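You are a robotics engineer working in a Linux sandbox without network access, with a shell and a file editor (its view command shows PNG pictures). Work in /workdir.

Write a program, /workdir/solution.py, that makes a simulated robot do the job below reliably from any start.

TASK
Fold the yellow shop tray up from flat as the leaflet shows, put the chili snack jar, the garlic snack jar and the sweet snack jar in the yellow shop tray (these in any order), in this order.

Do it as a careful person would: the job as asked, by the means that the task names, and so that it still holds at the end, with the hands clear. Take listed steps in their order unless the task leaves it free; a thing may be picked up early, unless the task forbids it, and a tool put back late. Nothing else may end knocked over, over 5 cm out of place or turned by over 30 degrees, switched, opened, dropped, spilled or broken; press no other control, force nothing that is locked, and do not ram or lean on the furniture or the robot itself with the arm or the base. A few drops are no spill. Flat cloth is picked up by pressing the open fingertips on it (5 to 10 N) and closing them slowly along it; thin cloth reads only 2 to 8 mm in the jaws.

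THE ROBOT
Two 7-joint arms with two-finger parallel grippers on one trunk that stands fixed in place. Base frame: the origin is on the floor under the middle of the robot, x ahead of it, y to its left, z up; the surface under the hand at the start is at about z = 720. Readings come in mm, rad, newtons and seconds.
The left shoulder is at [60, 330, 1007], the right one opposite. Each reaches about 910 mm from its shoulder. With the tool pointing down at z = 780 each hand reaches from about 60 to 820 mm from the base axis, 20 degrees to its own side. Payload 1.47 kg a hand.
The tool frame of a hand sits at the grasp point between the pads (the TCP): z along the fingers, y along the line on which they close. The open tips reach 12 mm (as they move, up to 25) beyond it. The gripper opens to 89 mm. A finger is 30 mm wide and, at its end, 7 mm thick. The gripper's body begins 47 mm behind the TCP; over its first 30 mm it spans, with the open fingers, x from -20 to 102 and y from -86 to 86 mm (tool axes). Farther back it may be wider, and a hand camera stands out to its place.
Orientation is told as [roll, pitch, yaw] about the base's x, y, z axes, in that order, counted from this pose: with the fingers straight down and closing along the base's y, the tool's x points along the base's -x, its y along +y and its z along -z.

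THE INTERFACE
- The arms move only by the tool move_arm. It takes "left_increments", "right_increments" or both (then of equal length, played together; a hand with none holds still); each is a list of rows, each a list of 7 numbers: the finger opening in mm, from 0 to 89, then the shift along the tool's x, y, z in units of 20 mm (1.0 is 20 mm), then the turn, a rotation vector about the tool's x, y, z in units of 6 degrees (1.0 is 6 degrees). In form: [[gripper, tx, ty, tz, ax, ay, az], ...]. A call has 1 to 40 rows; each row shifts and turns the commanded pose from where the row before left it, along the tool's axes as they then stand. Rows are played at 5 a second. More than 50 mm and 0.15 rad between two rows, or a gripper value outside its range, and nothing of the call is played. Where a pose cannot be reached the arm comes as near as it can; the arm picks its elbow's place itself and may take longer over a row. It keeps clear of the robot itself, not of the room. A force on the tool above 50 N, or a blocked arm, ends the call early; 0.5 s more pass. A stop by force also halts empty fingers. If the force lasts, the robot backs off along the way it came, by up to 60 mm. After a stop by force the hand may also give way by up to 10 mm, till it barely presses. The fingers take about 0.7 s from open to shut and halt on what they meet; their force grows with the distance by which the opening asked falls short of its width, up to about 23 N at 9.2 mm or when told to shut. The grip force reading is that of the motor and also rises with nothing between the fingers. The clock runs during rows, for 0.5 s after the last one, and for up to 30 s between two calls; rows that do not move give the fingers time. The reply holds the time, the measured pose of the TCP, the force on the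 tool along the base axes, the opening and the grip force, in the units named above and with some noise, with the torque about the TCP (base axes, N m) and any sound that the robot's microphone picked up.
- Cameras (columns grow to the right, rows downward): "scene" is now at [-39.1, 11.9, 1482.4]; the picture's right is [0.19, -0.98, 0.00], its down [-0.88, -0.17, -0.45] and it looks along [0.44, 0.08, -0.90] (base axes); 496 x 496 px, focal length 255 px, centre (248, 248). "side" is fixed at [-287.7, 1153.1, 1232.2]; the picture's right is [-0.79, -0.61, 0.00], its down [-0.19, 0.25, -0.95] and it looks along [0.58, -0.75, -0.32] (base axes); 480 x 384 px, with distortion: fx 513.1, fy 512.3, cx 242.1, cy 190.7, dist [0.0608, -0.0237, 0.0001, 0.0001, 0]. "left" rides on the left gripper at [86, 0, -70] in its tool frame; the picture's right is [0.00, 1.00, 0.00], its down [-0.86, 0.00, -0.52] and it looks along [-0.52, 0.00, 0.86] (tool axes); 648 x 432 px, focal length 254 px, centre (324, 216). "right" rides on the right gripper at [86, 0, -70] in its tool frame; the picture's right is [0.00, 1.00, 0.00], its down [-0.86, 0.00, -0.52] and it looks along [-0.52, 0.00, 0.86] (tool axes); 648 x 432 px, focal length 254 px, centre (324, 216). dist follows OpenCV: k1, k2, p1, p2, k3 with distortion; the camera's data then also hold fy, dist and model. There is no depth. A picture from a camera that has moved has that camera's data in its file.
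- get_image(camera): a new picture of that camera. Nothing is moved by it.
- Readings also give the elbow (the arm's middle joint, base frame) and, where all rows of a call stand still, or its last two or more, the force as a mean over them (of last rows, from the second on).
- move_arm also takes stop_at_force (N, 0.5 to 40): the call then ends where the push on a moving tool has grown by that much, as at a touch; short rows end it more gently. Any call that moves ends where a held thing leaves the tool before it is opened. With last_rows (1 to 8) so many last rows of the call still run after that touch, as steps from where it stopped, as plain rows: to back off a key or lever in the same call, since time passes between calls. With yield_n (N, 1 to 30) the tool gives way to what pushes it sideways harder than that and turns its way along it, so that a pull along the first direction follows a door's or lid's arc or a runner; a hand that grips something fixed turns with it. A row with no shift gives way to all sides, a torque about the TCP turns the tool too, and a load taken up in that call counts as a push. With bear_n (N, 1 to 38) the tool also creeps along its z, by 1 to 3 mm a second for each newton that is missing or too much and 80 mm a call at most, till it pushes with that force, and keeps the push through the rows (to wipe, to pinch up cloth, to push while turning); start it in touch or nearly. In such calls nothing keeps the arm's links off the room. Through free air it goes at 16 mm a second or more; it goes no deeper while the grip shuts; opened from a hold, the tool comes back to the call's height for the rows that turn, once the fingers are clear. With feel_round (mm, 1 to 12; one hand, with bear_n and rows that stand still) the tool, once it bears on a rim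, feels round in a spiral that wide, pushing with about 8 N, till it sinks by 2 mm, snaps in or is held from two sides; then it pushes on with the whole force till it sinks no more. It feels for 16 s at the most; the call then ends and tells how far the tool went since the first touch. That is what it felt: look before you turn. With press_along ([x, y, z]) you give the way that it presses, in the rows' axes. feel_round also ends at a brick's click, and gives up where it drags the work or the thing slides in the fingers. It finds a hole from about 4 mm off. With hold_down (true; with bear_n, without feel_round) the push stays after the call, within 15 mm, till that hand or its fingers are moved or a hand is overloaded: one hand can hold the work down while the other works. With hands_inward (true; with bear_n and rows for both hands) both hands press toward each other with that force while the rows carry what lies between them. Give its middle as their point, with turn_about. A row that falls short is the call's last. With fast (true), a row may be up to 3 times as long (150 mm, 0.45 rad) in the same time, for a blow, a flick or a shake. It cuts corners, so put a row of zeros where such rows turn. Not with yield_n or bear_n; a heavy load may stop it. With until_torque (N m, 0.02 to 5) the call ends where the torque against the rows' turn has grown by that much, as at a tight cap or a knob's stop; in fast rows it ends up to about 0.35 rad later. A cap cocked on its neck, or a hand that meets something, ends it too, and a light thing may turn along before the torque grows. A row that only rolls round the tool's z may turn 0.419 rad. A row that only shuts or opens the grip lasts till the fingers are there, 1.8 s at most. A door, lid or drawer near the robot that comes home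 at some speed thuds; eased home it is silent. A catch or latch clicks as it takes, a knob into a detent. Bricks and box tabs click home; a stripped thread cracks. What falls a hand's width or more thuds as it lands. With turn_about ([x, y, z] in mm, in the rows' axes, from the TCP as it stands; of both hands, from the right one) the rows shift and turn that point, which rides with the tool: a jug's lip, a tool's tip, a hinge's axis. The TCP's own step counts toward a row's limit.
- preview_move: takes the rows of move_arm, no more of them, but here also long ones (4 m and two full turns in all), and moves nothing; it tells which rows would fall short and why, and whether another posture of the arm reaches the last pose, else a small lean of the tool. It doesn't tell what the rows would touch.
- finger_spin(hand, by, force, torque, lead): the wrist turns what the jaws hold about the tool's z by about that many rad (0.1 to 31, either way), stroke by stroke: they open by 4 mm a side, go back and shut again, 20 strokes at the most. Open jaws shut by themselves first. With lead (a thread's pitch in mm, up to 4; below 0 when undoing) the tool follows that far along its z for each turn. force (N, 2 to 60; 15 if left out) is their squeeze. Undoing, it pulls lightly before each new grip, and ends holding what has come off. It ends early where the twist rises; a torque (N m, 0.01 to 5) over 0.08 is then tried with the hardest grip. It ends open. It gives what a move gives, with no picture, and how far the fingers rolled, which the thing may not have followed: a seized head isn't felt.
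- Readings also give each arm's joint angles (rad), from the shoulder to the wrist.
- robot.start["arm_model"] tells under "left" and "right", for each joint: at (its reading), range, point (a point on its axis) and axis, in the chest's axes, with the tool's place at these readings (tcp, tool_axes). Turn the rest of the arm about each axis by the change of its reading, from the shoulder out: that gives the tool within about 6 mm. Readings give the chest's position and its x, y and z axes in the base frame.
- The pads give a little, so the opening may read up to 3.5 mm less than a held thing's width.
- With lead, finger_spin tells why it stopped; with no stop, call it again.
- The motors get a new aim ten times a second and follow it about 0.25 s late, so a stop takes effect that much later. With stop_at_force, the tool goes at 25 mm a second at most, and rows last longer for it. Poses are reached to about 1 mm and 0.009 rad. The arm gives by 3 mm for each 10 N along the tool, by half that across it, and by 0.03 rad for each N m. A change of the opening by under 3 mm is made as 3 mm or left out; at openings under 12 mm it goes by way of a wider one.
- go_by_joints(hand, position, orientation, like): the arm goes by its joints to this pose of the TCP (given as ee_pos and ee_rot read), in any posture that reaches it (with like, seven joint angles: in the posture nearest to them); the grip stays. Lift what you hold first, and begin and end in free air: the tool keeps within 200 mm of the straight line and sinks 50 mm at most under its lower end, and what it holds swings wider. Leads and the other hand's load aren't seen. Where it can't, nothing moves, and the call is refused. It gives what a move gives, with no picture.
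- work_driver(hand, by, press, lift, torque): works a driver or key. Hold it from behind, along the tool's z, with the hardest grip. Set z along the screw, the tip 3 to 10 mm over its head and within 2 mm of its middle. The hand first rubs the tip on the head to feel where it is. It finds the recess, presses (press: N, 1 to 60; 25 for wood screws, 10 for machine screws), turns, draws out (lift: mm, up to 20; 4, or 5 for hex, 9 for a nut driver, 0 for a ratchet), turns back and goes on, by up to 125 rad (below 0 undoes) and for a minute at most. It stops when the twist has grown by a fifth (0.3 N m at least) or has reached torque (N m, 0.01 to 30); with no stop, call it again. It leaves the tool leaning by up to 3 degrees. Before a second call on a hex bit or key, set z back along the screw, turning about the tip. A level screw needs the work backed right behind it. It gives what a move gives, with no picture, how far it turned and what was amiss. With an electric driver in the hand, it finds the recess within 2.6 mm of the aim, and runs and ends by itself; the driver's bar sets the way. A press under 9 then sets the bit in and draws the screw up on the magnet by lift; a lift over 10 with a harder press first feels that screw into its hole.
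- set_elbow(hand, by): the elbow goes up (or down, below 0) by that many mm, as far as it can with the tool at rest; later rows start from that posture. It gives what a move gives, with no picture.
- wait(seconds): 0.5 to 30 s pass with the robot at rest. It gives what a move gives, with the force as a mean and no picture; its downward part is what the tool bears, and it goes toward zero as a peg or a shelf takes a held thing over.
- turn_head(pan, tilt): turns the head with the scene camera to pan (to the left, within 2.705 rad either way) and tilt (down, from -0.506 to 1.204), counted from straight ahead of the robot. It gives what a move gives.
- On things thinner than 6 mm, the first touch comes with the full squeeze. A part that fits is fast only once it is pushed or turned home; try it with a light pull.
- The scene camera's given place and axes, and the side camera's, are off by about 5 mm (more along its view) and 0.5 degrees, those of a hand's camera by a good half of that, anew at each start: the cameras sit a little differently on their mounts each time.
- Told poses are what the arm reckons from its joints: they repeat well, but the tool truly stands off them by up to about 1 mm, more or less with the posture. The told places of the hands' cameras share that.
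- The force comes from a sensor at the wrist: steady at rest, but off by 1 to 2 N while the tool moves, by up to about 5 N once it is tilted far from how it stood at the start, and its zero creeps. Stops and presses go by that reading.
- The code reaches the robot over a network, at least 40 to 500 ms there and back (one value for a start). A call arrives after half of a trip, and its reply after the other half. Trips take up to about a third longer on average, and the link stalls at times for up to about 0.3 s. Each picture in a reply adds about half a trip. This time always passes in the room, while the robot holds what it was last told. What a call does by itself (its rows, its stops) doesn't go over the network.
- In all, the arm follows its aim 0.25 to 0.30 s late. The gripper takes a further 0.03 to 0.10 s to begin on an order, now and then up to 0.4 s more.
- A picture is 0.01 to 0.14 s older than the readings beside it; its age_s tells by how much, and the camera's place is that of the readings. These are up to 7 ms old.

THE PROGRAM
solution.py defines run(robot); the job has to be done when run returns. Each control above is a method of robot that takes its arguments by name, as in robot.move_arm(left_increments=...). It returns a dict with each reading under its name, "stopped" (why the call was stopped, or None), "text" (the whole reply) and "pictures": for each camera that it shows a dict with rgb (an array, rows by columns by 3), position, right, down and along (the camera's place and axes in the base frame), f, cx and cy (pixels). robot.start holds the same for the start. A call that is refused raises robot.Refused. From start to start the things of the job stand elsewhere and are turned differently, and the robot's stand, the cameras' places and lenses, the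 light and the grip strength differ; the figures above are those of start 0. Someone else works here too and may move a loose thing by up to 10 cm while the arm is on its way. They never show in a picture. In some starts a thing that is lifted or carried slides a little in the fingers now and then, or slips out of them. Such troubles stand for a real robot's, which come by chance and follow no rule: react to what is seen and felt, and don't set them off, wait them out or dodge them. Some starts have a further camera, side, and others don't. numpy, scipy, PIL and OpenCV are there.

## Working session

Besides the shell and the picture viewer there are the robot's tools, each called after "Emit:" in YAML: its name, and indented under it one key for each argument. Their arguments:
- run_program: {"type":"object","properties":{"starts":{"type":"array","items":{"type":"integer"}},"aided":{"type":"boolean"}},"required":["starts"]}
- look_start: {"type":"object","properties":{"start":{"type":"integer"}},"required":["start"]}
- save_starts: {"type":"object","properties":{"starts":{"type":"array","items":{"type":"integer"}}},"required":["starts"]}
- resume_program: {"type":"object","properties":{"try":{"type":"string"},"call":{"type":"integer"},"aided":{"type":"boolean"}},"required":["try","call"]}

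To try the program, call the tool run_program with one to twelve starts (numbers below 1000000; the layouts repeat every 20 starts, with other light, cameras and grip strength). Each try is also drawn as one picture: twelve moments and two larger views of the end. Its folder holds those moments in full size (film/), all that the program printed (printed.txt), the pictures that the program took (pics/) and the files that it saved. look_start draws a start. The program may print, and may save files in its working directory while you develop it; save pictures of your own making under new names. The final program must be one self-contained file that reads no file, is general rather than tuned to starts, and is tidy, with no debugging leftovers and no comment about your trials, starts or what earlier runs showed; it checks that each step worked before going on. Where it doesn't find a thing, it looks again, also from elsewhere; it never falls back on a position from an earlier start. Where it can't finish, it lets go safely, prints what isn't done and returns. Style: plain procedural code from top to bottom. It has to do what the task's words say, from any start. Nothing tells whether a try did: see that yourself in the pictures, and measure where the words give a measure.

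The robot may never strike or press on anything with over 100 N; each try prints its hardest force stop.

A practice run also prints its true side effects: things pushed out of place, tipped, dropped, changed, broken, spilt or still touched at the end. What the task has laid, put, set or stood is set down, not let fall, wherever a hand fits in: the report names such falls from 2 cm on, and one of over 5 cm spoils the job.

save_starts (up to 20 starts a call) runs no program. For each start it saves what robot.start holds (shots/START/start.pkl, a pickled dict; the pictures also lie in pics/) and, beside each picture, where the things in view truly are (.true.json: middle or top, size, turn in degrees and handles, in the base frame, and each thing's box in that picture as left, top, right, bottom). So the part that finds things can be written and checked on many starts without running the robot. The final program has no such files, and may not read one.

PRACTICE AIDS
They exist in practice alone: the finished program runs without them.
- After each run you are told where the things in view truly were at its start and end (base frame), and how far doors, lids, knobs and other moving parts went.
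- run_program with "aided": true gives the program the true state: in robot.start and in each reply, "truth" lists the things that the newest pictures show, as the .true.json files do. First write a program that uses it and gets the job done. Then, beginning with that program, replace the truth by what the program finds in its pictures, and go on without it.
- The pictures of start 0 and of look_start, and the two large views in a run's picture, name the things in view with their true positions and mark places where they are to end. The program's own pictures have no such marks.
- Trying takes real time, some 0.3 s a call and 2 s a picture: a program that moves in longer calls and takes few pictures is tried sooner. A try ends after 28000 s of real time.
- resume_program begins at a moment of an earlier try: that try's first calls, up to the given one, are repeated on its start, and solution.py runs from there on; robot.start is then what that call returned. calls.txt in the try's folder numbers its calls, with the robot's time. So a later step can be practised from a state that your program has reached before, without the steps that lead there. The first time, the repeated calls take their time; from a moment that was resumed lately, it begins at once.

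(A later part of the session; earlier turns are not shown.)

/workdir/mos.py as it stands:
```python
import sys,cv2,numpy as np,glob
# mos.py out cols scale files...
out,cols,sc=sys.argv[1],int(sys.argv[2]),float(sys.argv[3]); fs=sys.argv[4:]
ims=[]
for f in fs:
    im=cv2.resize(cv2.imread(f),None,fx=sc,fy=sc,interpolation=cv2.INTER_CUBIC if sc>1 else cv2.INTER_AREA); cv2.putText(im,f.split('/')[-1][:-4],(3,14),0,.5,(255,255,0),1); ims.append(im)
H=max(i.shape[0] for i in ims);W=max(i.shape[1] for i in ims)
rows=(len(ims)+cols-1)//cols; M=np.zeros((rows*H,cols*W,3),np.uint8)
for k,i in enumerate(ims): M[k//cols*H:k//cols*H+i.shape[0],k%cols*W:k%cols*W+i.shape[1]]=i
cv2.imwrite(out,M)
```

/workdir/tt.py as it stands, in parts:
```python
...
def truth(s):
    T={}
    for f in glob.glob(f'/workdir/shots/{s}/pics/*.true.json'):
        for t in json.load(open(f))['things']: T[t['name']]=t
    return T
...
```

View /workdir/v/a.png

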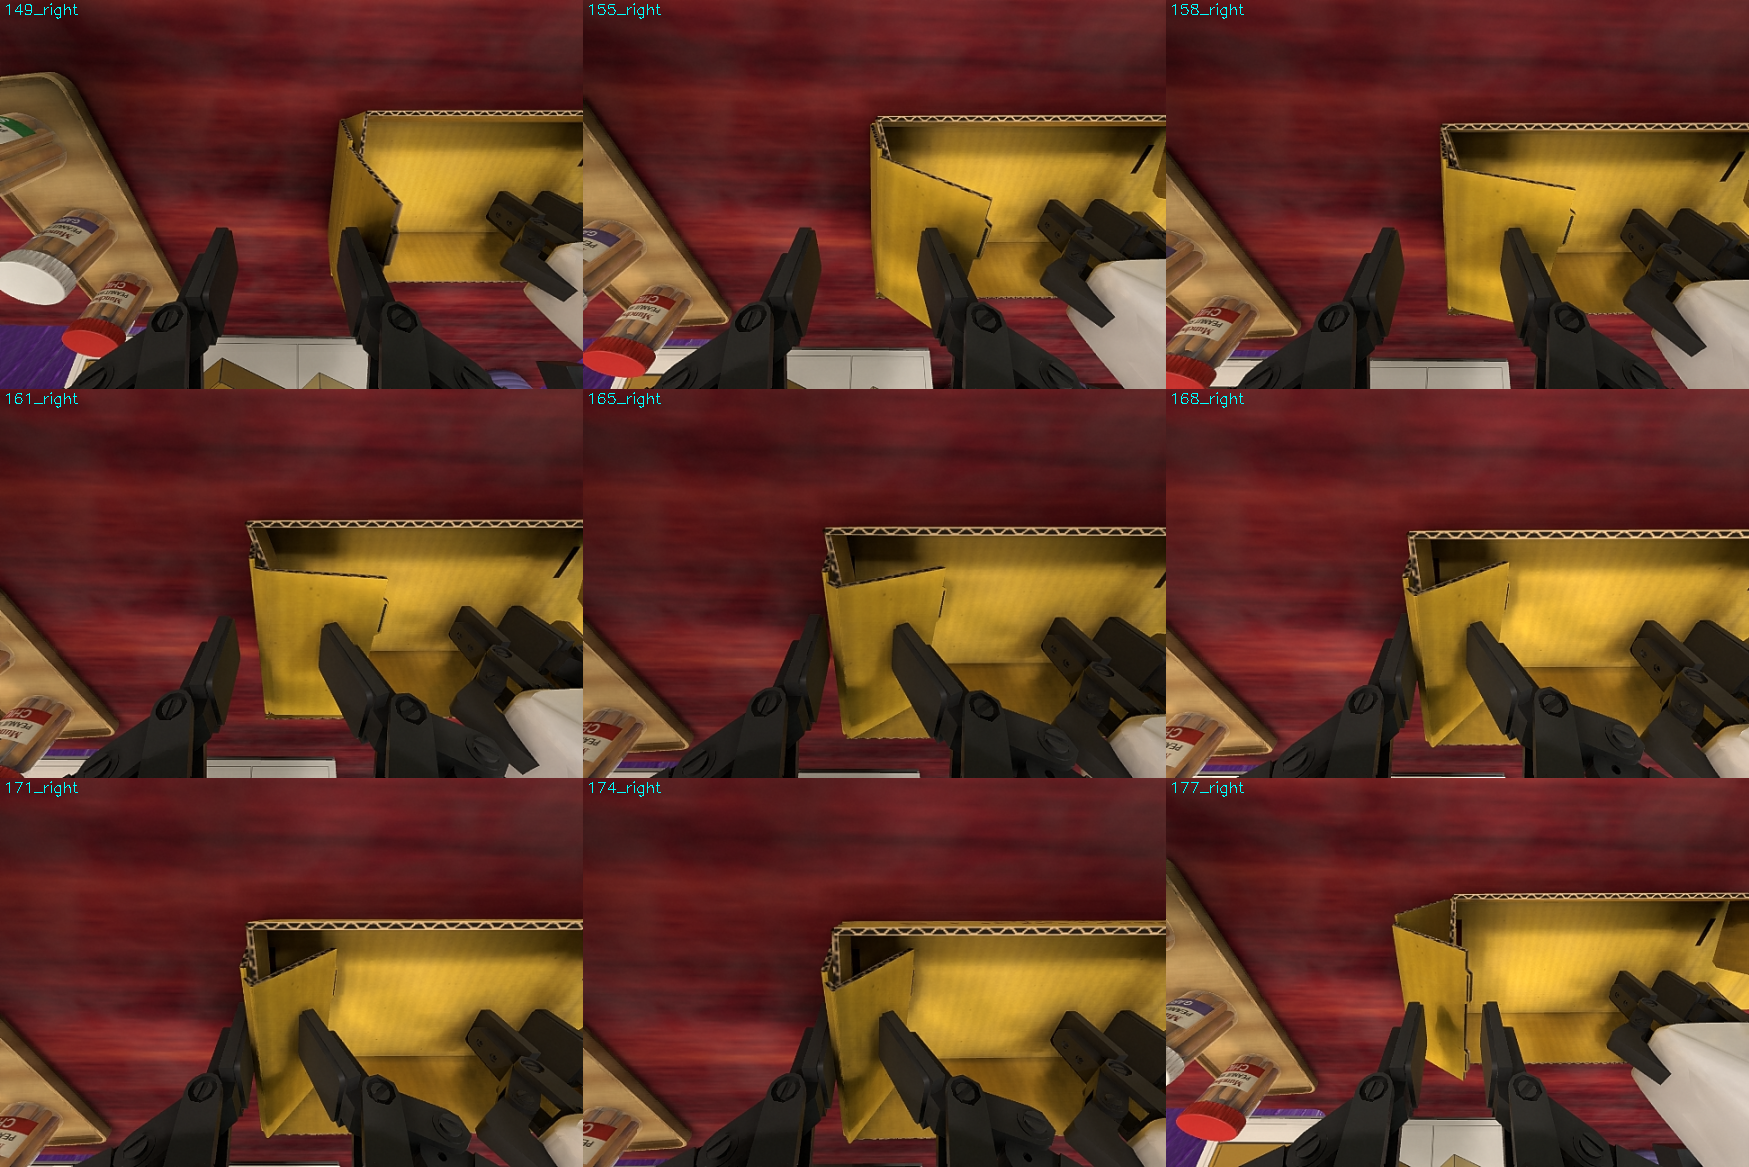

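View /workdir/v/b.png

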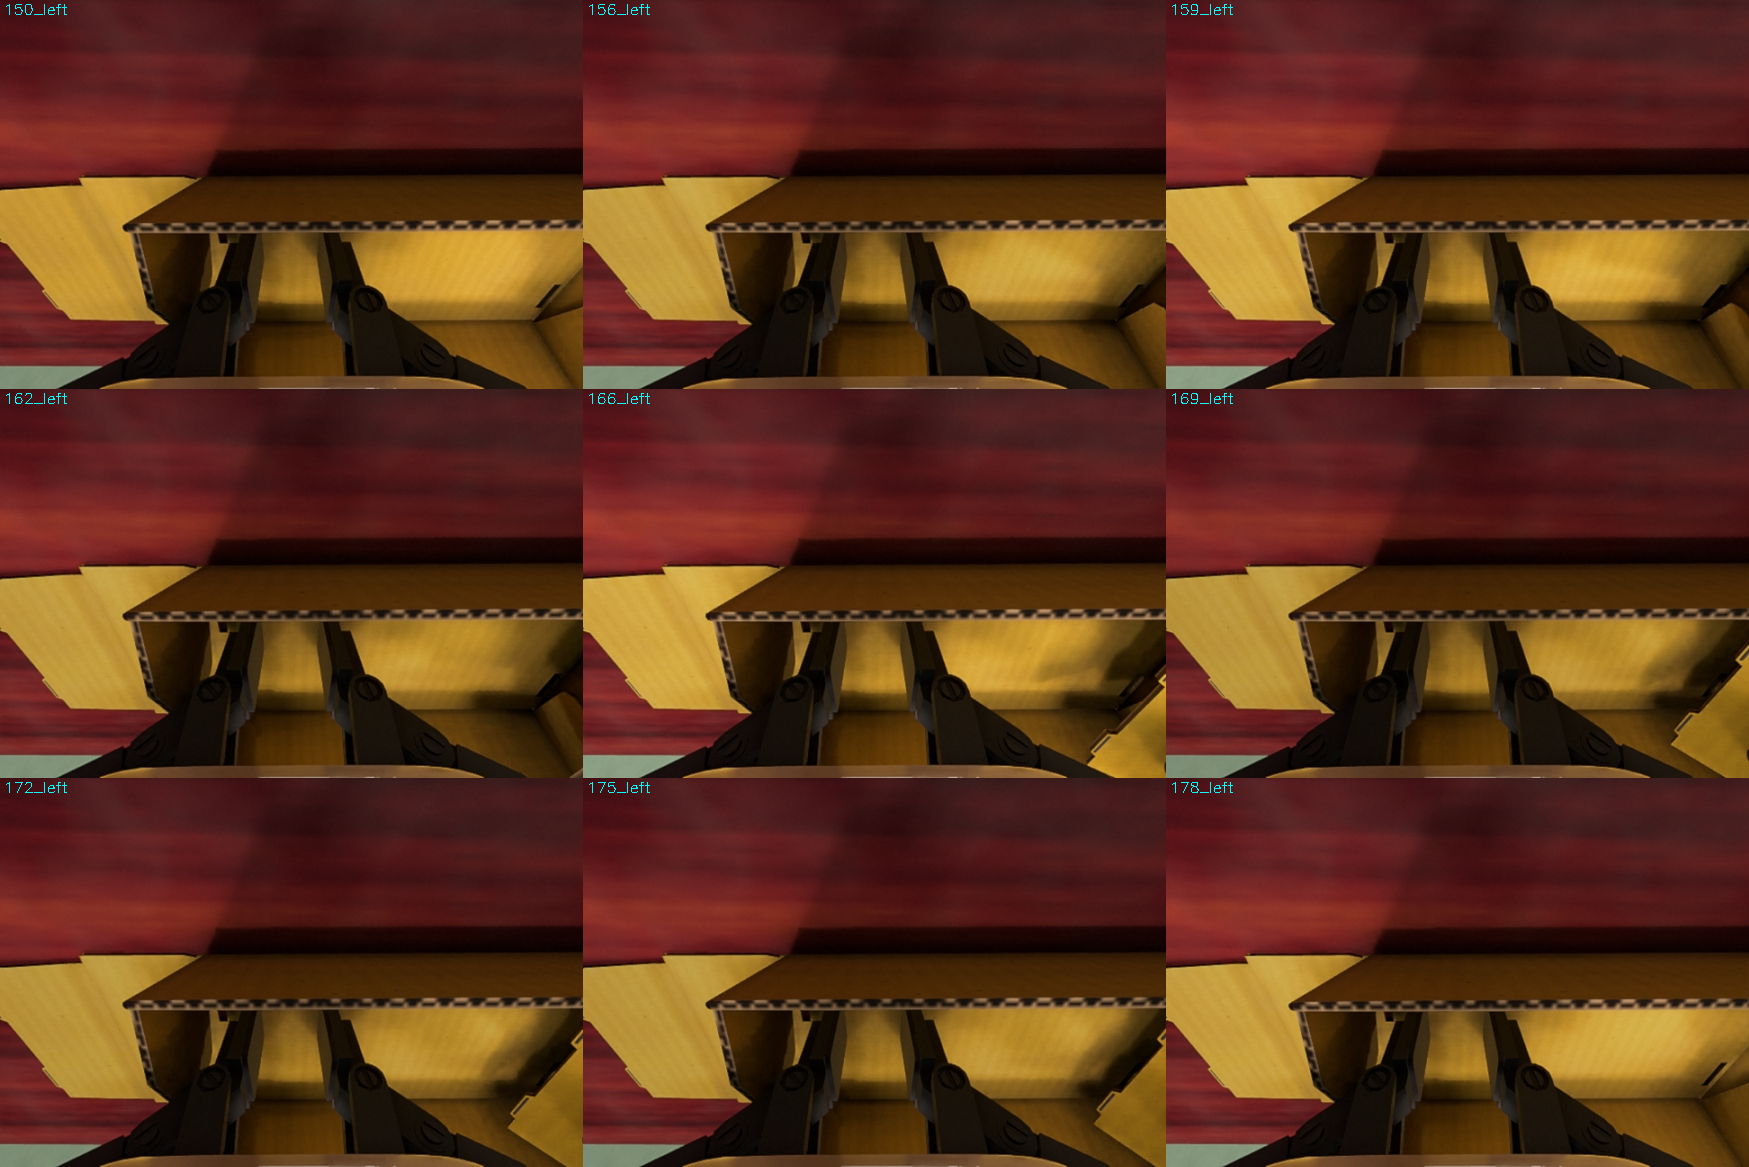

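```bash
cd /workdir && cut -c1-220 runs/025_start1/printed.txt | head -60; ls runs; cat runs/025_start1/calls.txt | cut -c1-120 | sed -n 1,150p | awk 'NR%3==0'
```

```text
  NOTE ["left joints allow a turn about the tool's z of: [0.698, -6.283]", "right joints allow a turn about the tool's z of: [2.793, -3.84]"]
  NOTE ["left joints allow a turn about the tool's z of: [3.84, -3.142]", "right joints allow a turn about the tool's z of: [5.934, -0.698]"]
  NOTE ["right joints allow a turn about the tool's z of: [5.934, -1.396]"]
  NOTE ["right joints allow a turn about the tool's z of: [5.934, -1.396]"]
  NOTE ["right joints allow a turn about the tool's z of: [5.934, -1.396]"]
press right [-65.   20.4   2.9] [-5.1  3.5 33.4] 127.8
STATE  bw=80.4 fw=75.8 lbe=-1.2 lfe=-0.5 rbe=-1.2 rfe=-0.5 rwt=0.5 off [0. 0.] -180.0
[ 14. -14. -17. 151.  -6.  42.   3.] [  57.   37.   -3.  103.    3.   39. -128.]
  NOTE ["left joints allow a turn about the tool's z of: [3.316, -3.665]"]
  NOTE ["left joints allow a turn about the tool's z of: [3.316, -3.665]"]
ear tip [ 78.  -27.1  14.3] F [0.5 0.7 0.3] STATE  bw=77.5 fw=75.8 lbe=155.2 lfe=-0.5 rbe=-1.2 rfe=-0.5 rwt=0.5 off [ 0.2 -0. ] -180.0
  NOTE ["left joints allow a turn about the tool's z of: [2.967, -2.967]"]
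STATE  bw=77.2 fw=75.8 lbe=89.0 lfe=-0.5 rbe=-1.2 rfe=-0.5 rwt=0.5 off [ 0.2 -0. ] -180.0
  CLOSE 13
  NOTE ["left joints allow a turn about the tool's z of: [3.142, -2.793]"]
  NOTE ["left joints allow a turn about the tool's z of: [3.142, -2.793]"]
ear tip [78.2 28.5 14.4] F [ 0.5 -1.   0.2] STATE  bw=77.2 fw=73.0 lbe=89.0 lfe=154.9 rbe=-1.2 rfe=-0.5 rwt=0.5 off [ 0.2 -0. ] -180.0
  CLOSE 13
  NOTE ["left joints allow a turn about the tool's z of: [3.84, -3.142]"]
STATE  bw=77.2 fw=72.6 lbe=89.0 lfe=89.0 rbe=-1.2 rfe=-0.5 rwt=0.5 off [ 0.2 -0. ] -180.0
  NOTE ["right joints allow a turn about the tool's z of: [5.934, -1.396]", 'stopped in row 2 (right hand): the held thing left the tool; the commanded pose is now the measured one']
  NOTE ["right joints allow a turn about the tool's z of: [5.934, -1.396]"]
  NOTE ["right joints allow a turn about the tool's z of: [5.76, -1.396]"]
  NOTE ["left joints allow a turn about the tool's z of: [3.84, -3.142]", "right joints allow a turn about the tool's z of: [5.934, -0.873]"]
  NOTE ["left joints allow a turn about the tool's z of: [3.84, -3.142]", "right joints allow a turn about the tool's z of: [5.934, -0.698]"]
  NOTE ["left joints allow a turn about the tool's z of: [3.142, -2.793]"]
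  NOTE ["left joints allow a turn about the tool's z of: [3.316, -3.665]"]
  NOTE ["left joints allow a turn about the tool's z of: [4.014, -3.665]"]
press left [-65.3  20.4   2.5] [-1.8 -3.2 32.7] 168.4
STATE  bw=77.2 fw=72.6 lbe=87.8 lfe=89.0 rbe=-1.2 rfe=-0.5 rwt=0.5 off [ 0.2 -0.6] 0.2
[  50.   19.   -1.  112.    1.   49. -134.] [ 23.  10. -13. 150.   6.  20.   6.]
  NOTE ["right joints allow a turn about the tool's z of: [5.934, -1.396]"]
  NOTE ["right joints allow a turn about the tool's z of: [5.934, -1.396]"]
ear tip [ 79.3 -28.3  14.2] F [0.6 0.6 0.5] STATE  bw=77.2 fw=73.0 lbe=87.8 lfe=89.0 rbe=-1.2 rfe=154.8 rwt=0.5 off [ 0.2 -0. ] -0.1
  NOTE ["right joints allow a turn about the tool's z of: [5.934, -0.873]"]
STATE  bw=77.2 fw=72.7 lbe=87.8 lfe=88.9 rbe=-1.2 rfe=88.7 rwt=0.5 off [ 0.2 -0. ] -0.1
  CLOSE 13
  NOTE ["right joints allow a turn about the tool's z of: [5.934, -1.222]"]
  NOTE ["right joints allow a turn about the tool's z of: [5.934, -1.222]"]
ear tip [79.3 27.7 13.7] F [ 0.7 -0.6  0.3] STATE  bw=76.7 fw=72.7 lbe=87.8 lfe=88.9 rbe=154.8 rfe=88.7 rwt=0.5 off [0.2 0.2] -0.1
  CLOSE 13
  NOTE ["right joints allow a turn about the tool's z of: [6.109, -1.222]"]
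STATE  bw=76.6 fw=72.7 lbe=87.8 lfe=88.9 rbe=88.9 rfe=88.7 rwt=0.5 off [0.2 0.4] -0.1
  NOTE ["right joints allow a turn about the tool's z of: [4.712, -2.094]"]
  NOTE ["right joints allow a turn about the tool's z of: [4.712, -2.967]"]
  NOTE ["right joints allow a turn about the tool's z of: [4.712, -2.967]"]
table tip [226.2 -30.1   0.5] F [ 0.4 -0.3  0.1]   NOTE ["right joints allow a turn about the tool's z of: [4.538, -2.967]"]
in tip [222.1 -29.9   1.8] F [4.5 0.6 0.1] 
  NOTE ["right joints allow a turn about the tool's z of: [4.712, -2.967]"]
two tip [221.8  28.    2.9] F [ 5.   0.6 -0.2] STATE  bw=76.6 fw=72.7 lbe=87.8 lfe=88.9 riw=1.9 row=3.4 rwt=2.3 off [0.2 0.4] -0.1
  NOTE ["right joints allow a turn about the tool's z of: [4.538, -2.269]"]
30 tip [204.4  -0.7  49.2] F [ 3.3 -1.2  0.4] STATE  bw=76.6 fw=72.7 lbe=87.8 lfe=88.9 rbe=88.9 rfe=88.7 riw=12.6 row=17.6 rwt=13.7 off [0.2 0.4] -0.1
  NOTE ["right joints allow a turn about the tool's z of: [4.538, -2.269]"]
70 tip [145.4   0.1  99.3] F [ 1.6 -0.4 -0.1] STATE  bw=76.5 fw=72.7 lbe=87.8 lfe=88.9 rbe=88.9 rfe=88.7 riw=8.1 row=62.9 rwt=8.9 off [0.2 0.6] -0.3
  NOTE ["right joints allow a turn about the tool's z of: [4.538, -2.269]"]
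STATE  bw=76.5 fw=72.7 lbe=87.8 lfe=88.9 rbe=88.9 rfe=88.7 riw=4.9 row=61.2 rwt=5.6 off [0.2 0.6] -0.3
002_start11
003_start1
004_start1
005_start1
006_start1
007_start1
008_start1
009_start1
010_start1
011_start1
012_start1
013_start1
014_start1
015_start1
016_start1
017_start1
018_start1
019_start1
020_start1
021_start1
022_start1
023_start1
023_start11
023_start2
023_start9
024_start1
025_start1
026_start1
3 9.2 s move_arm
6 13.2 s move_arm
9 18.3 s move_arm
12 21.9 s move_arm
15 25.3 s get_image
18 33.2 s move_arm
21 37.0 s move_arm
24 41.1 s move_arm
27 45.3 s move_arm
30 50.6 s get_image
33 65.0 s get_image
36 69.7 s move_arm
39 73.0 s get_image
42 81.2 s move_arm
45 85.3 s get_image
48 89.6 s move_arm
51 93.7 s get_image
54 100.3 s move_arm
57 106.7 s move_arm
60 110.7 s move_arm
63 114.7 s move_arm
66 115.1 s get_image
69 123.7 s move_arm
72 127.9 s get_image
75 137.5 s get_image
78 149.3 s move_arm
81 154.5 s move_arm
84 157.4 s move_arm
87 162.0 s move_arm
90 168.4 s move_arm
93 178.0 s move_arm
96 182.0 s get_image
99 192.0 s get_image
102 198.2 s move_arm
105 203.9 s move_arm
108 208.8 s move_arm
111 213.2 s get_image
```

```bash
cd /workdir && for d in runs/02[0-4]*; do echo $d; grep -h "bw=\|fw=" $d/printed.txt | cut -c1-200 | tail -14; done; python3 -c "
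import json
for t in json.load(open('shots/1/pics/000_scene.true.json')) if isinstance(json.load(open('shots/1/pics/000_scene.true.json')),list) else [json.load(open('shots/1/pics/000_scene.true.json'))]: print(t)
" | cut -c1-600
```

```text
runs/020_start1
up tip [ 61.3 104.2  24. ] F [-1.7 13.4 -0.7] STATE  bw=22.1 fw=1.4 rwt=0.2 off [-0.4 -1.2] 0.3
STATE  fw=0.4 rwt=0.2 off [-0.4 -1.2] 0.3
up tip [57.5 64.7 32.4] F [-0.2  0.1  0.2] STATE  bw=4.0 rwt=0.2 off [-0.6 -1.4] 0.3
133 tip [68. 22. 33.] F [ 0.1  1.6 -0.6] STATE  bw=4.1 rwt=0.2 off [-0.6 -1.2] 0.3
STATE  bw=4.1 rwt=0.2 off [-0.6 -1. ] 0.5
STATE  bw=4.1 rwt=0.2 off [ 1.  -1.4] 0.4
STATE  bw=4.1 rwt=0.3 off [-0.6  0.2] -0.1
up tip [  62.4 -102.7   15.7] F [ -1.3 -13.7  -2.3] STATE  bw=4.1 fw=16.2 rwt=0.4 off [-1.4  5.6] -1.0
STATE  bw=4.1 fw=0.9 rwt=0.4 off [-1.4  5.6] -1.0
up tip [ 66.2 -85.5  28.1] F [-0.1  0.   0. ] STATE  bw=4.1 fw=1.4 rwt=0.4 off [-1.6  5.6] -1.0
133 tip [ 61.9 -28.4  34.4] F [-0.3 -0.6  0.7] STATE  bw=4.1 fw=1.4 rwt=0.4 off [-1.6  5.6] -1.0
STATE  bw=4.1 fw=1.4 rwt=0.4 off [-1.9  5.3] -0.8
STATE  bw=4.1 fw=1.4 rwt=0.4 off [-1.3  4. ] -0.9
STATE  bw=4.1 fw=1.4 rwt=0.4 off [0. 0.] 0.0
runs/021_start1
one tip [ 88.2 108.3  11.3] F [ 0.3  8.7 -2. ] STATE  bw=8.7 fw=0.9 off [-0.2 -0.2] 0.3
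two tip [ 39.5 108.6   1.1] F [-1.8  9.5 -1.7] STATE  bw=8.3 fw=1.0 off [-0.3 -1. ] 0.5
30 tip [ 63.6 102.4  20.1] F [-0.4  9.4 -1.9] STATE  bw=26.6 fw=1.8 low=0.2 off [-0.3 -1. ] 0.5
133 tip [64.1 24.8 36.2] F [0.  5.7 0.7] STATE  bw=134.1 fw=0.4 off [-0.3 -1. ] 0.5
STATE  bw=79.9 fw=0.2 lbe=-0.4 rbe=-0.4 rwt=0.2 off [-0.7 -0.7] 0.2
STATE  bw=79.9 fw=0.2 lbe=-0.4 rbe=-0.4 rwt=0.2 off [ 0.  -1.2] 0.2
STATE  bw=79.9 fw=0.2 lbe=-0.4 rbe=-0.4 rwt=0.3 off [0.  0.2] 0.2
one tip [  87.4 -108.7    8. ] F [ -2.3 -10.7   7.9] STATE  bw=79.9 fw=0.3 lbe=-0.4 rbe=-0.4 rwt=0.3 off [-0.4  0.3] -0.1
two tip [  41.4 -108.7    0.4] F [-0.9 -9.   4.1] STATE  bw=79.9 lbe=-0.4 rbe=-0.4 rwt=0.4 off [-0.5  0.9] -0.2
30 tip [  62.8 -106.3   15.2] F [-1.  -8.4 -2.5] STATE  bw=79.8 fw=14.3 lbe=-0.4 rbe=-0.4 rwt=0.4 off [-1.4  4.2] -1.5
133 tip [ 73.  -26.2  35.4] F [-0.7 -0.6  0.7] STATE  bw=79.8 lbe=-0.4 rbe=-0.4 rwt=0.4 off [-1.4  4.2] -1.5
runs/022_start1
STATE  bw=78.1 fw=0.2 lbe=-0.4 rbe=-0.4 rwt=0.2 off [  6.8 -19.5] 24.9
STATE  bw=78.1 fw=0.2 lbe=-0.4 rbe=-0.4 rwt=0.3 off [0.  0.2] 0.0
runs/023_start1
two tip [ -3.5 107.1   1.5] F [-1.8  8.8 -1.5] STATE  bw=7.6 fw=0.9 low=0.2 rwt=0.2 off [-0.7 -2. ] 0.6
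30 tip [ 20.1 101.9  18.6] F [-0.7 10.3 -2.2] STATE  bw=23.4 fw=1.8 low=0.3 rwt=0.2 off [-0.9 -2.4] 0.8
135 tip [20.4 24.1 33.5] F [0.9 7.4 1.3] STATE  bw=135.2 fw=0.4 lbe=-1.5 rbe=-1.5 rwt=0.2 off [-0.9 -2.6] 0.8
STATE  bw=80.5 fw=0.4 lbe=-1.3 rbe=-1.3 rwt=0.2 off [-1.1 -2.6] 0.8
STATE  bw=80.5 fw=0.3 lbe=-1.3 rbe=-1.3 rfe=0.2 rwt=0.5 off [ 0.5 -2.8] 0.5
STATE  bw=80.5 fw=0.3 lbe=-1.3 rbe=-1.3 rfe=0.2 rwt=0.5 off [0. 0.] 0.0
two tip [  -5.7 -107.3    2.1] F [-2.7 -5.6 -1.9] STATE  bw=80.4 fw=7.9 lbe=-1.3 rbe=-1.3 rfe=0.2 rwt=0.5 off [-0.7  2.2] -0.7
30 tip [  18.2 -102.7   17.2] F [-1.7 -8.2 -2.4] STATE  bw=80.4 fw=24.3 lbe=-1.2 rbe=-1.2 rfe=0.2 rwt=0.5 off [-0.9  2.4] -0.8
135 tip [ 21.  -23.3  34.7] F [-0.9 -5.4  2.4] STATE  bw=80.4 fw=134.3 lbe=-1.2 lfe=-0.3 rbe=-1.2 rfe=-0.3 rwt=0.5 off [-0.9  3. ] -1.0
STATE  bw=80.4 fw=75.9 lbe=-1.2 lfe=-0.5 rbe=-1.2 rfe=-0.5 rwt=0.5 off [-1.1  3. ] -1.1
STATE  bw=80.4 fw=75.8 lbe=-1.2 lfe=-0.5 rbe=-1.2 rfe=-0.5 rwt=0.5 off [-0.3  1.8] -0.9
STATE  bw=80.4 fw=75.8 lbe=-1.2 lfe=-0.5 rbe=-1.2 rfe=-0.5 rwt=0.5 off [0. 0.] 0.0
runs/023_start11
two tip [ -4.8 107.    2.1] F [-2.4  9.1 -1.6] STATE  bw=8.8 fw=0.8 low=0.2 rwt=0.2 off [-0.8 -1.8] 0.6
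30 tip [ 19.1 101.8  18.8] F [-2.3 10.  -1.3] STATE  bw=25.8 fw=1.4 low=0.2 rwt=0.2 off [-0.8 -1.8] 0.6
135 tip [20.4 24.2 33.8] F [-1.4  5.7  2. ] STATE  bw=135.3 fw=0.4 lbe=-1.7 rbe=-1.7 rwt=0.2 off [-0.9 -2. ] 0.6
STATE  bw=80.6 fw=0.4 lbe=-1.2 rbe=-1.2 rwt=0.2 off [-1.  -1.8] 0.6
STATE  bw=80.6 fw=0.4 lbe=-1.2 rbe=-1.2 rwt=0.2 off [ 0.5 -2. ] 0.5
STATE  bw=80.6 fw=0.4 lbe=-1.2 rbe=-1.2 rwt=0.3 off [0. 0.] 0.0
two tip [  -2.2 -103.5    3.8] F [ 0.1 -0.2 -0.1] STATE  bw=80.5 lbe=-1.2 rbe=-1.2 rwt=0.4 off [-0.6  1.2] -0.5
30 tip [ 20.9 -96.9  20.7] F [ 0.1 -0.2 -0.2] STATE  bw=80.5 lbe=-1.2 rbe=-1.2 rwt=0.4 off [-0.6  1.2] -0.5
135 tip [ 20.8 -21.4  35.1] F [ 0.3 -0.1 -0.3] STATE  bw=80.5 lbe=-1.2 rbe=-1.2 rwt=0.4 off [-0.6  1.2] -0.5
runs/023_start2
two tip [ -4.5 107.2   2.4] F [-2.1  8.2 -1.6] STATE  bw=7.2 fw=1.4 low=0.3 off [-0.8 -2. ] 1.0
30 tip [ 19.7 102.4  18.8] F [-0.2 10.6 -1.4] STATE  bw=22.5 fw=2.3 low=0.3 off [-1.1 -2.2] 1.0
135 tip [20.9 24.1 34. ] F [0.2 5.3 1.5] STATE  bw=135.1 fw=0.2 lbe=-1.5 rbe=-1.5 off [-1.1 -2.2] 1.0
STATE  bw=80.4 lbe=-1.3 rbe=-1.3 off [-1.1 -2.2] 1.0
STATE  bw=80.4 lbe=-1.3 rbe=-1.3 rwt=0.2 off [-0.2 -1.8] 0.7
STATE  bw=80.4 lbe=-1.3 rbe=-1.3 rwt=0.3 off [-0.2  0. ] 0.0
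two tip [  -3.6 -112.9    2.2] F [-0.4 -5.2 -0.9] STATE  bw=80.4 fw=5.0 lbe=-1.3 rbe=-1.3 rwt=0.3 off [0.  0.2] 0.0
30 tip [ 18.3 -99.7  22. ] F [-0.1 -0.1  0. ] STATE  bw=80.4 lbe=-1.3 rbe=-1.3 rwt=0.3 off [0.  0.2] 0.0
135 tip [ 10.6 -23.7  36.9] F [-0.1  0.   0.3] STATE  bw=80.4 lbe=-1.3 rbe=-1.3 rwt=0.3 off [0. 0.] 0.0
runs/023_start9
two tip [ -5.5 106.2   1.9] F [-2.3  9.  -1.8] STATE  bw=8.5 fw=0.8 low=0.2 rwt=0.6 off [-0.8 -2.2] 0.7
30 tip [ 18.7 100.6  19.1] F [-2.   9.7 -1.5] STATE  bw=26.2 fw=1.4 low=0.2 rwt=0.6 off [-0.8 -2.2] 0.7
135 tip [20.  23.5 33.8] F [-1.4  5.9  1.8] STATE  bw=135.2 fw=0.2 lbe=-1.6 rbe=-1.6 rwt=0.6 off [-0.8 -2.2] 0.7
STATE  bw=80.5 fw=0.2 lbe=-1.3 rbe=-1.3 rwt=0.6 off [-0.8 -2.2] 0.7
STATE  bw=80.5 fw=0.2 lbe=-1.3 rbe=-1.3 rfe=0.7 rwt=0.6 off [ 0.8 -3. ] 0.6
STATE  bw=80.5 fw=0.2 lbe=-1.3 rbe=-1.3 rfe=0.7 rwt=0.6 off [0. 0.] 0.0
two tip [  -3.8 -108.     1.9] F [ 0.5 -6.8 -2.5] STATE  bw=80.5 fw=8.2 lbe=-1.3 rbe=-1.3 rfe=0.7 rwt=0.6 off [-0.8  1.4] -0.8
30 tip [  19.2 -103.2   17. ] F [-0. -9. -2.] STATE  bw=80.5 fw=24.5 lbe=-1.3 rbe=-1.3 rfe=0.7 rwt=0.6 off [-1.   2.2] -1.1
135 tip [ 20.8 -23.5  34.7] F [ 0.3 -5.4  1.8] STATE  bw=80.5 fw=135.1 lbe=-1.3 lfe=-1.5 rbe=-1.3 rfe=-1.5 rwt=0.6 off [-1.  3.] -1.1
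STATE  bw=80.5 fw=77.3 lbe=-1.3 lfe=-1.4 rbe=-1.3 rfe=-1.4 rwt=0.6 off [-1.  3.] -1.1
STATE  bw=80.4 fw=77.2 lbe=-1.3 lfe=-1.4 rbe=-1.3 rfe=-1.4 rwt=0.6 off [-0.4  1.2] -1.2
STATE  bw=80.4 fw=77.2 lbe=-1.3 lfe=-1.4 rbe=-1.3 rfe=-1.4 rwt=0.6 off [0. 0.] 0.0
runs/024_start1
STATE  bw=80.4 fw=75.8 lbe=-1.2 lfe=-0.5 rbe=-1.2 rfe=-0.5 rwt=0.5 off [0. 0.] -180.0
ear tip [68.8 -0.7  2.8] F [ 5.4  0.4 13.1] STATE  bw=25.5 fw=75.7 lbe=-1.4 lfe=-0.5 rfe=-0.5 rwt=0.5 off [-5.8  8.1] -175.8
STATE  bw=25.5 fw=75.7 lbe=-1.4 lfe=-0.5 rfe=-0.5 rwt=0.5 off [-5.2  7.5] -176.1
ear tip [73.7 54.8  0.3] F [2.  1.  9.4] STATE  bw=25.9 fw=88.1 lfe=15.1 lwt=0.2 rfe=-0.5 rwt=0.4 off [-34.2 -17.2] 179.0
STATE  bw=25.9 fw=75.9 lfe=15.2 lwt=0.2 rfe=-0.5 rwt=0.4 off [-31.5 -19.1] 177.1
STATE  bw=25.9 fw=75.9 lbe=-1.3 lfe=15.2 lwt=0.2 rfe=-0.5 rwt=0.4 off [30.5 20.3] -3.1
ear tip [ 78.8 -27.3  14. ] F [0.6 0.4 0.3] STATE  fw=72.7 lbe=-1.3 lfe=15.1 lwt=0.2 rfe=155.1 rwt=0.4 off [-0.5  0.7] 0.2
STATE  bw=25.9 fw=71.2 lbe=-1.3 lfe=15.1 lwt=0.2 rfe=88.2 rwt=0.4 off [-0.4  1. ] -0.0
ear tip [79.  29.4 14.1] F [0.7 0.  0.2] STATE  bw=25.4 fw=71.2 lfe=15.1 lwt=0.2 rbe=-1.5 rfe=88.2 rwt=0.4 off [-0.6  1.2] -0.1
STATE  fw=71.2 lbe=-1.2 lfe=15.1 lwt=0.2 rbe=-1.5 rfe=88.2 rwt=0.4 off [-0.7  1.2] -0.1
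two tip [217.3  30.2   5.4] F [ 0.5 -0.6 -0.3] STATE  fw=71.2 lbe=-1.2 lfe=15.1 lwt=0.2 rbe=-1.5 row=0.2 rwt=0.4 off [-0.7  1.9] -0.1
30 tip [202.3  -0.1  46.6] F [ 0.8  0.  -0.1] STATE  fw=71.2 lbe=-1.2 lfe=15.1 lwt=0.2 rfe=88.1 row=0.2 rwt=0.4 off [-0.7  1.9] -0.1
70 tip [146.6   0.3  94.8] F [ 0.8 -0.1  0. ] STATE  fw=71.2 lbe=-1.2 lfe=15.1 lwt=0.2 rbe=-1.5 rfe=88.1 row=0.2 rwt=0.4 off [-0.7  1.9] -0.1
STATE  fw=71.2 lbe=-1.2 lfe=15.1 lwt=0.2 rbe=-1.5 rfe=88.1 row=0.2 rwt=0.4 off [-0.7  2.2] -0.1
{'time_s': 0.0, 'things': [{'name': 'yellow shop tray', 'centre': [503.0, 183.0, 721.0], 'size': [216.0, 113.0, 3.0], 'yaw': -84.0, 'tilt': 0, 'foot_top_z': [720.0, 723.0], 'box': [175, 245, 231, 272]}, {'name': 'chili snack jar', 'centre': [553.0, -129.0, 758.0], 'size': [50.0, 50.0, 68.0], 'yaw': -83.0, 'tilt': 0, 'foot_top_z': [724.0, 792.0], 'box': [273, 232, 287, 251]}, {'name': 'yellow shop tray inside', 'top': [507.0, 183.0, 723.0], 'size': [172.0, 86.0], 'yaw': -84.0}, {'name': 'garlic snack jar', 'centre': [466.0, -139.0, 758.0], 'size': [50.0, 50.0, 68.0], 'yaw': -83.0, 'tilt': 0, 'f
```

```bash
cd /workdir && cat tt.py && cat lay2.py && python3 -c "
from tt import *
import numpy as np
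for s in range(20):
    T=truth(s)
    t=T['yellow shop tray']; j=T['garlic snack jar']; c=T['chili snack jar']; w=T['sweet snack jar']
    x=max(j['centre'][0]-70,370); y=j['centre'][1]+345
    print(s,t['centre'][:2],t['yaw'],c['centre'][:2],j['centre'][:2],w['centre'][:2],'->',x,y,'reach %.0f'%np.hypot(x-60,y+54+330),'move %.0f'%np.hypot(x-t['centre'][0],y-t['centre'][1]),[k for k in T if not k.startswith('yellow') and 'jar' not in k])
"; cat dev/e19.py dev/e18.py
```

```text
import json,glob,pickle
import numpy as np
def truth(s):
    T={}
    for f in glob.glob(f'/workdir/shots/{s}/pics/*.true.json'):
        for t in json.load(open(f))['things']: T[t['name']]=t
    return T
if __name__=='__main__':
  acc={}
  for s in range(20):
    T=truth(s); d=pickle.load(open(f'shots/{s}/start.pkl','rb'))
    t=T['yellow shop tray']; b=T.get('jar board',{})
    if s>9: print(s,t['centre'],t['size'],t['yaw'],'|',b.get('centre'),b.get('yaw'), [ (T[n].get('centre'),T[n].get('yaw')) for n in T if 'leaf' in n], T.get('wide bowl',{}).get('centre'))
    a=np.radians(t['yaw']); R=np.array([[np.cos(a),-np.sin(a),0],[np.sin(a),np.cos(a),0],[0,0,1]]); c=np.array(t['centre'])
    for n,u in T.items():
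        if 'yellow' in n:
            for k in ('centre','pivot','top','handles'):
                if k in u: acc.setdefault((n,k),[]).append((np.array(u[k]).reshape(-1)[:3]-c)@R)
            if 'axis' in u: acc.setdefault((n,'axis'),[]).append(np.array(u['axis'])@R)
            if 'now' in u: acc.setdefault((n,'now'),[]).append([u['now']]+u['shut_open'])
  for k in sorted(acc): print(k[0][17:],k[1],len(acc[k]),np.round(np.mean(acc[k],0),1),np.round(np.std(acc[k],0).max(),1))
  names=set()
  for s in range(20): names|=set(truth(s))
  print(names)
import pickle, numpy as np, cv2
from tt import truth
def proj(c,P):
    d=P-np.array(c['position']); z=d@c['along']; return (c['cx']+c['f']*(d@c['right'])/z).astype(np.float32),(c['cy']+c['f']*(d@c['down'])/z).astype(np.float32)
ims=[];acc=0;wt=0
for s in range(20):
    d=pickle.load(open(f'shots/{s}/start.pkl','rb')); c=d['pictures']['scene']
    x,y=np.meshgrid(np.arange(950,50,-3.),np.arange(750,-450,-3.),indexing='ij')
    im=cv2.remap(np.array(c['rgb'],np.uint8)[...,::-1].copy(),*proj(c,np.stack([x,y,0*x+720],-1)),cv2.INTER_CUBIC)
    for k in range(100,1000,100): cv2.line(im,(0,(950-k)//3),(8,(950-k)//3),(0,255,255))
    cv2.circle(im,(250,(950-400)//3),2,(0,255,255),-1)
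    cv2.putText(im,str(s),(10,20),0,.7,(0,255,255),2); ims.append(im)
cv2.imwrite('v/lay2.png',np.vstack([np.hstack(ims[i:i+5]) for i in range(0,20,5)]))
ims=[]
for s in range(20):
    d=pickle.load(open(f'shots/{s}/start.pkl','rb')); t=truth(s)['yellow shop tray']; c=d['pictures']['left']
    a=np.radians(t['yaw']); R=np.array([[np.cos(a),-np.sin(a),0],[np.sin(a),np.cos(a),0],[0,0,1]])
    l=(np.array(c['position'])-t['centre'])@R; print(s,l.round())
    v,u=np.meshgrid(np.arange(120,-120,-1/3),np.arange(-235,235,1/3),indexing='ij')
    im=cv2.remap(np.array(c['rgb'],np.uint8)[...,::-1].copy(),*proj(c,np.stack([u,v,0*u+1.5],-1)@R.T+t['centre']),cv2.INTER_CUBIC)
    for k in range(-230,231,10): cv2.line(im,(3*(k+235),0),(3*(k+235),16 if k%50==0 else 8),(255,255,0))
    for k in range(-110,111,10): cv2.line(im,(0,3*(120-k)),(16 if k%50==0 else 8,3*(120-k)),(255,255,0))
    ims.append((np.linalg.norm(l),im))
ims.sort(key=lambda a:a[0]); cv2.imwrite('v/flat.png',np.vstack([i[1] for i in ims[:2]]))
0 [414.0, 271.0] -118.0 [506.0, -27.0] [421.0, -49.0] [336.0, -70.0] -> 370 296.0 reach 747 move 51 ['wide bowl', 'pastry wrapper']
1 [503.0, 183.0] -84.0 [553.0, -129.0] [466.0, -139.0] [378.0, -150.0] -> 396.0 206.0 reach 679 move 109 []
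2 [579.0, 276.0] -82.0 [660.0, -43.0] [573.0, -50.0] [485.0, -56.0] -> 503.0 295.0 reach 811 move 78 ['dish cloth', 'food container']
3 [545.0, 148.0] -103.0 [602.0, -210.0] [516.0, -224.0] [429.0, -239.0] -> 446.0 121.0 reach 636 move 103 ['wide bowl']
4 [543.0, 186.0] -77.0 [603.0, -140.0] [515.0, -140.0] [427.0, -140.0] -> 445.0 205.0 reach 704 move 100 []
5 [481.0, 245.0] -99.0 [552.0, -106.0] [464.0, -106.0] [376.0, -107.0] -> 394.0 239.0 reach 707 move 87 []
6 [551.0, 169.0] -62.0 [604.0, -146.0] [519.0, -166.0] [433.0, -185.0] -> 449.0 179.0 reach 684 move 102 ['food container', 'dish cloth', 'shop tray leaflet']
7 [604.0, 169.0] -96.0 [659.0, -127.0] [572.0, -133.0] [484.0, -140.0] -> 502.0 212.0 reach 742 move 111 ['food container', 'dish cloth']
8 [477.0, 221.0] -61.0 [609.0, -87.0] [525.0, -111.0] [440.0, -135.0] -> 455.0 234.0 reach 733 move 26 []
9 [486.0, 192.0] -119.0 [607.0, -94.0] [519.0, -95.0] [431.0, -96.0] -> 449.0 250.0 reach 744 move 69 ['food container', 'dish cloth']
10 [530.0, 193.0] -100.0 [607.0, -143.0] [519.0, -152.0] [432.0, -160.0] -> 449.0 193.0 reach 696 move 81 []
11 [340.0, 194.0] -66.0 [459.0, -94.0] [374.0, -116.0] [289.0, -139.0] -> 370 229.0 reach 687 move 46 ['shop tray leaflet', 'wide bowl', 'pastry wrapper']
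12 [439.0, 217.0] -113.0 [556.0, -73.0] [469.0, -86.0] [382.0, -99.0] -> 399.0 259.0 reach 727 move 58 ['shop tray leaflet']
13 [491.0, 167.0] -110.0 [607.0, -154.0] [519.0, -147.0] [431.0, -140.0] -> 449.0 198.0 reach 700 move 52 []
14 [514.0, 243.0] -89.0 [611.0, -95.0] [524.0, -88.0] [436.0, -81.0] -> 454.0 257.0 reach 752 move 62 ['food container', 'shop tray leaflet', 'dish cloth']
15 [453.0, 70.0] -109.0 [559.0, -248.0] [472.0, -257.0] [384.0, -265.0] -> 402.0 88.0 reach 583 move 54 []
16 [472.0, 258.0] -122.0 [562.0, -80.0] [474.0, -82.0] [386.0, -84.0] -> 404.0 263.0 reach 733 move 68 []
17 [554.0, 185.0] -86.0 [603.0, -137.0] [515.0, -141.0] [427.0, -145.0] -> 445.0 204.0 reach 703 move 111 []
18 [449.0, 115.0] -120.0 [505.0, -214.0] [417.0, -214.0] [329.0, -214.0] -> 370 131.0 reach 601 move 81 ['wide bowl', 'pastry wrapper']
19 [529.0, 218.0] -70.0 [613.0, -108.0] [525.0, -101.0] [437.0, -94.0] -> 455.0 244.0 reach 742 move 78 []
def run(robot):
    begin(robot)
    S['c'],S['T']=true_frame(snap('left')['truth'],False)
    drag(440,210,-22)
    h,o='left','right'; s=-1; u=65; g=44; Q0=ori(s*Y); tool=(-15,0,0); one=(-15,24*s,0); hp=(100,36)
    move(**{o:go(o,at([170,0,110],ori(-s*Y),89)),h:go(h,at([-90,0,110],Q0,g))})
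    move(**{o:[at([*hp,70],ori(-s*Y),89)],h:[at([0,s*120,90],Q0,g,tool),at([u,s*120,50],Q0,g,tool)]})
    press(o,hp,ori(-s*Y),89,32); reframe(state((h,)))
    for yaw,pitch in ((5,2),(0,2),(2.5,2),(5,0),(2.5,0),(0,0),(2.5,-2),(10,0),(2.5,6)):
        Qa=rot(Z,-yaw*s)@rot(X,pitch*s)@Q0
        mv(h,[shift(h,[0,12*s,0]),STILL]); sync(h)
        mv(h,[at([u+24,s*114,4],Qa,g,one,20),STILL]); sync(h)
        mv(h,[shift(h,[0,0,-9],1)],stop_at_force=1.5)
        mv(h,[STILL]*4,bear_n=4.5,press_along=toolv(h,-s*Y)); print(yaw,pitch,where(h,one)[1:],force(h)[1:],end=' | ')
        for k in range(6):
            mv(h,[shift(h,[0,.1*k,2.5],1.3)]); a=ang('front wall',h); print('%.1f:%.1f(%.1f,%.1f)'%(where(h,one)[2],a,*force(h)[1:]),end=' ')
            if k>1 and a<2: break
        print()
import time
def run(robot):
    begin(robot)
    S['c'],S['T']=np.array([430,200,720.]),rot(Z,-90)
    first=True
    for ln,QL,gl in (('L+v',ori(Y),89),('L-v',ori(-Y),89),('L-u',ori(-X),60)):
        mv('left',go('left',at([-40,0,60],QL,gl))+[at([-40,0,10],QL,gl)])
        print(ln,S['last']['left_elbow'])
        for rn,QR,g in (('R-v',ori(-Y),56),('R+v',ori(Y),56),('R-v0',ori(-Y),0),('R-u0',ori(-X),0)):
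            mv('right',go('right',at([230,0,120],QR,g)))
            out=[]
            for a in (-90,-60,-30,0,30,60,90):
                c,s=cs(a); t=time.time()
                r=preview(right=[at([-40+260*cs(a/2)[0],220*cs(a/2)[1],60],QR,g),at([-40+250*c,195*s,50],QR,g),at([-40,0,10],QR,g)])
                if first: print(r,time.time()-t); first=False
                out.append('%d:%s'%(a,[(m[0],m[1][-4:],m[2]) for m in re.findall(r'row (\d+): ([^;]*); short by ([\d.]+)',r['text'])]))
            print(ln,rn,' '.join(out).replace("'",''))
        mv('right',go('right',at([330,0,200],ori(-Y),g)))
```

```bash
cd /workdir && python3 mos.py v/a.png 5 0.75 $(for s in $(seq 0 19); do echo shots/$s/pics/000_scene.png; done)
```

```text
(no output)
```

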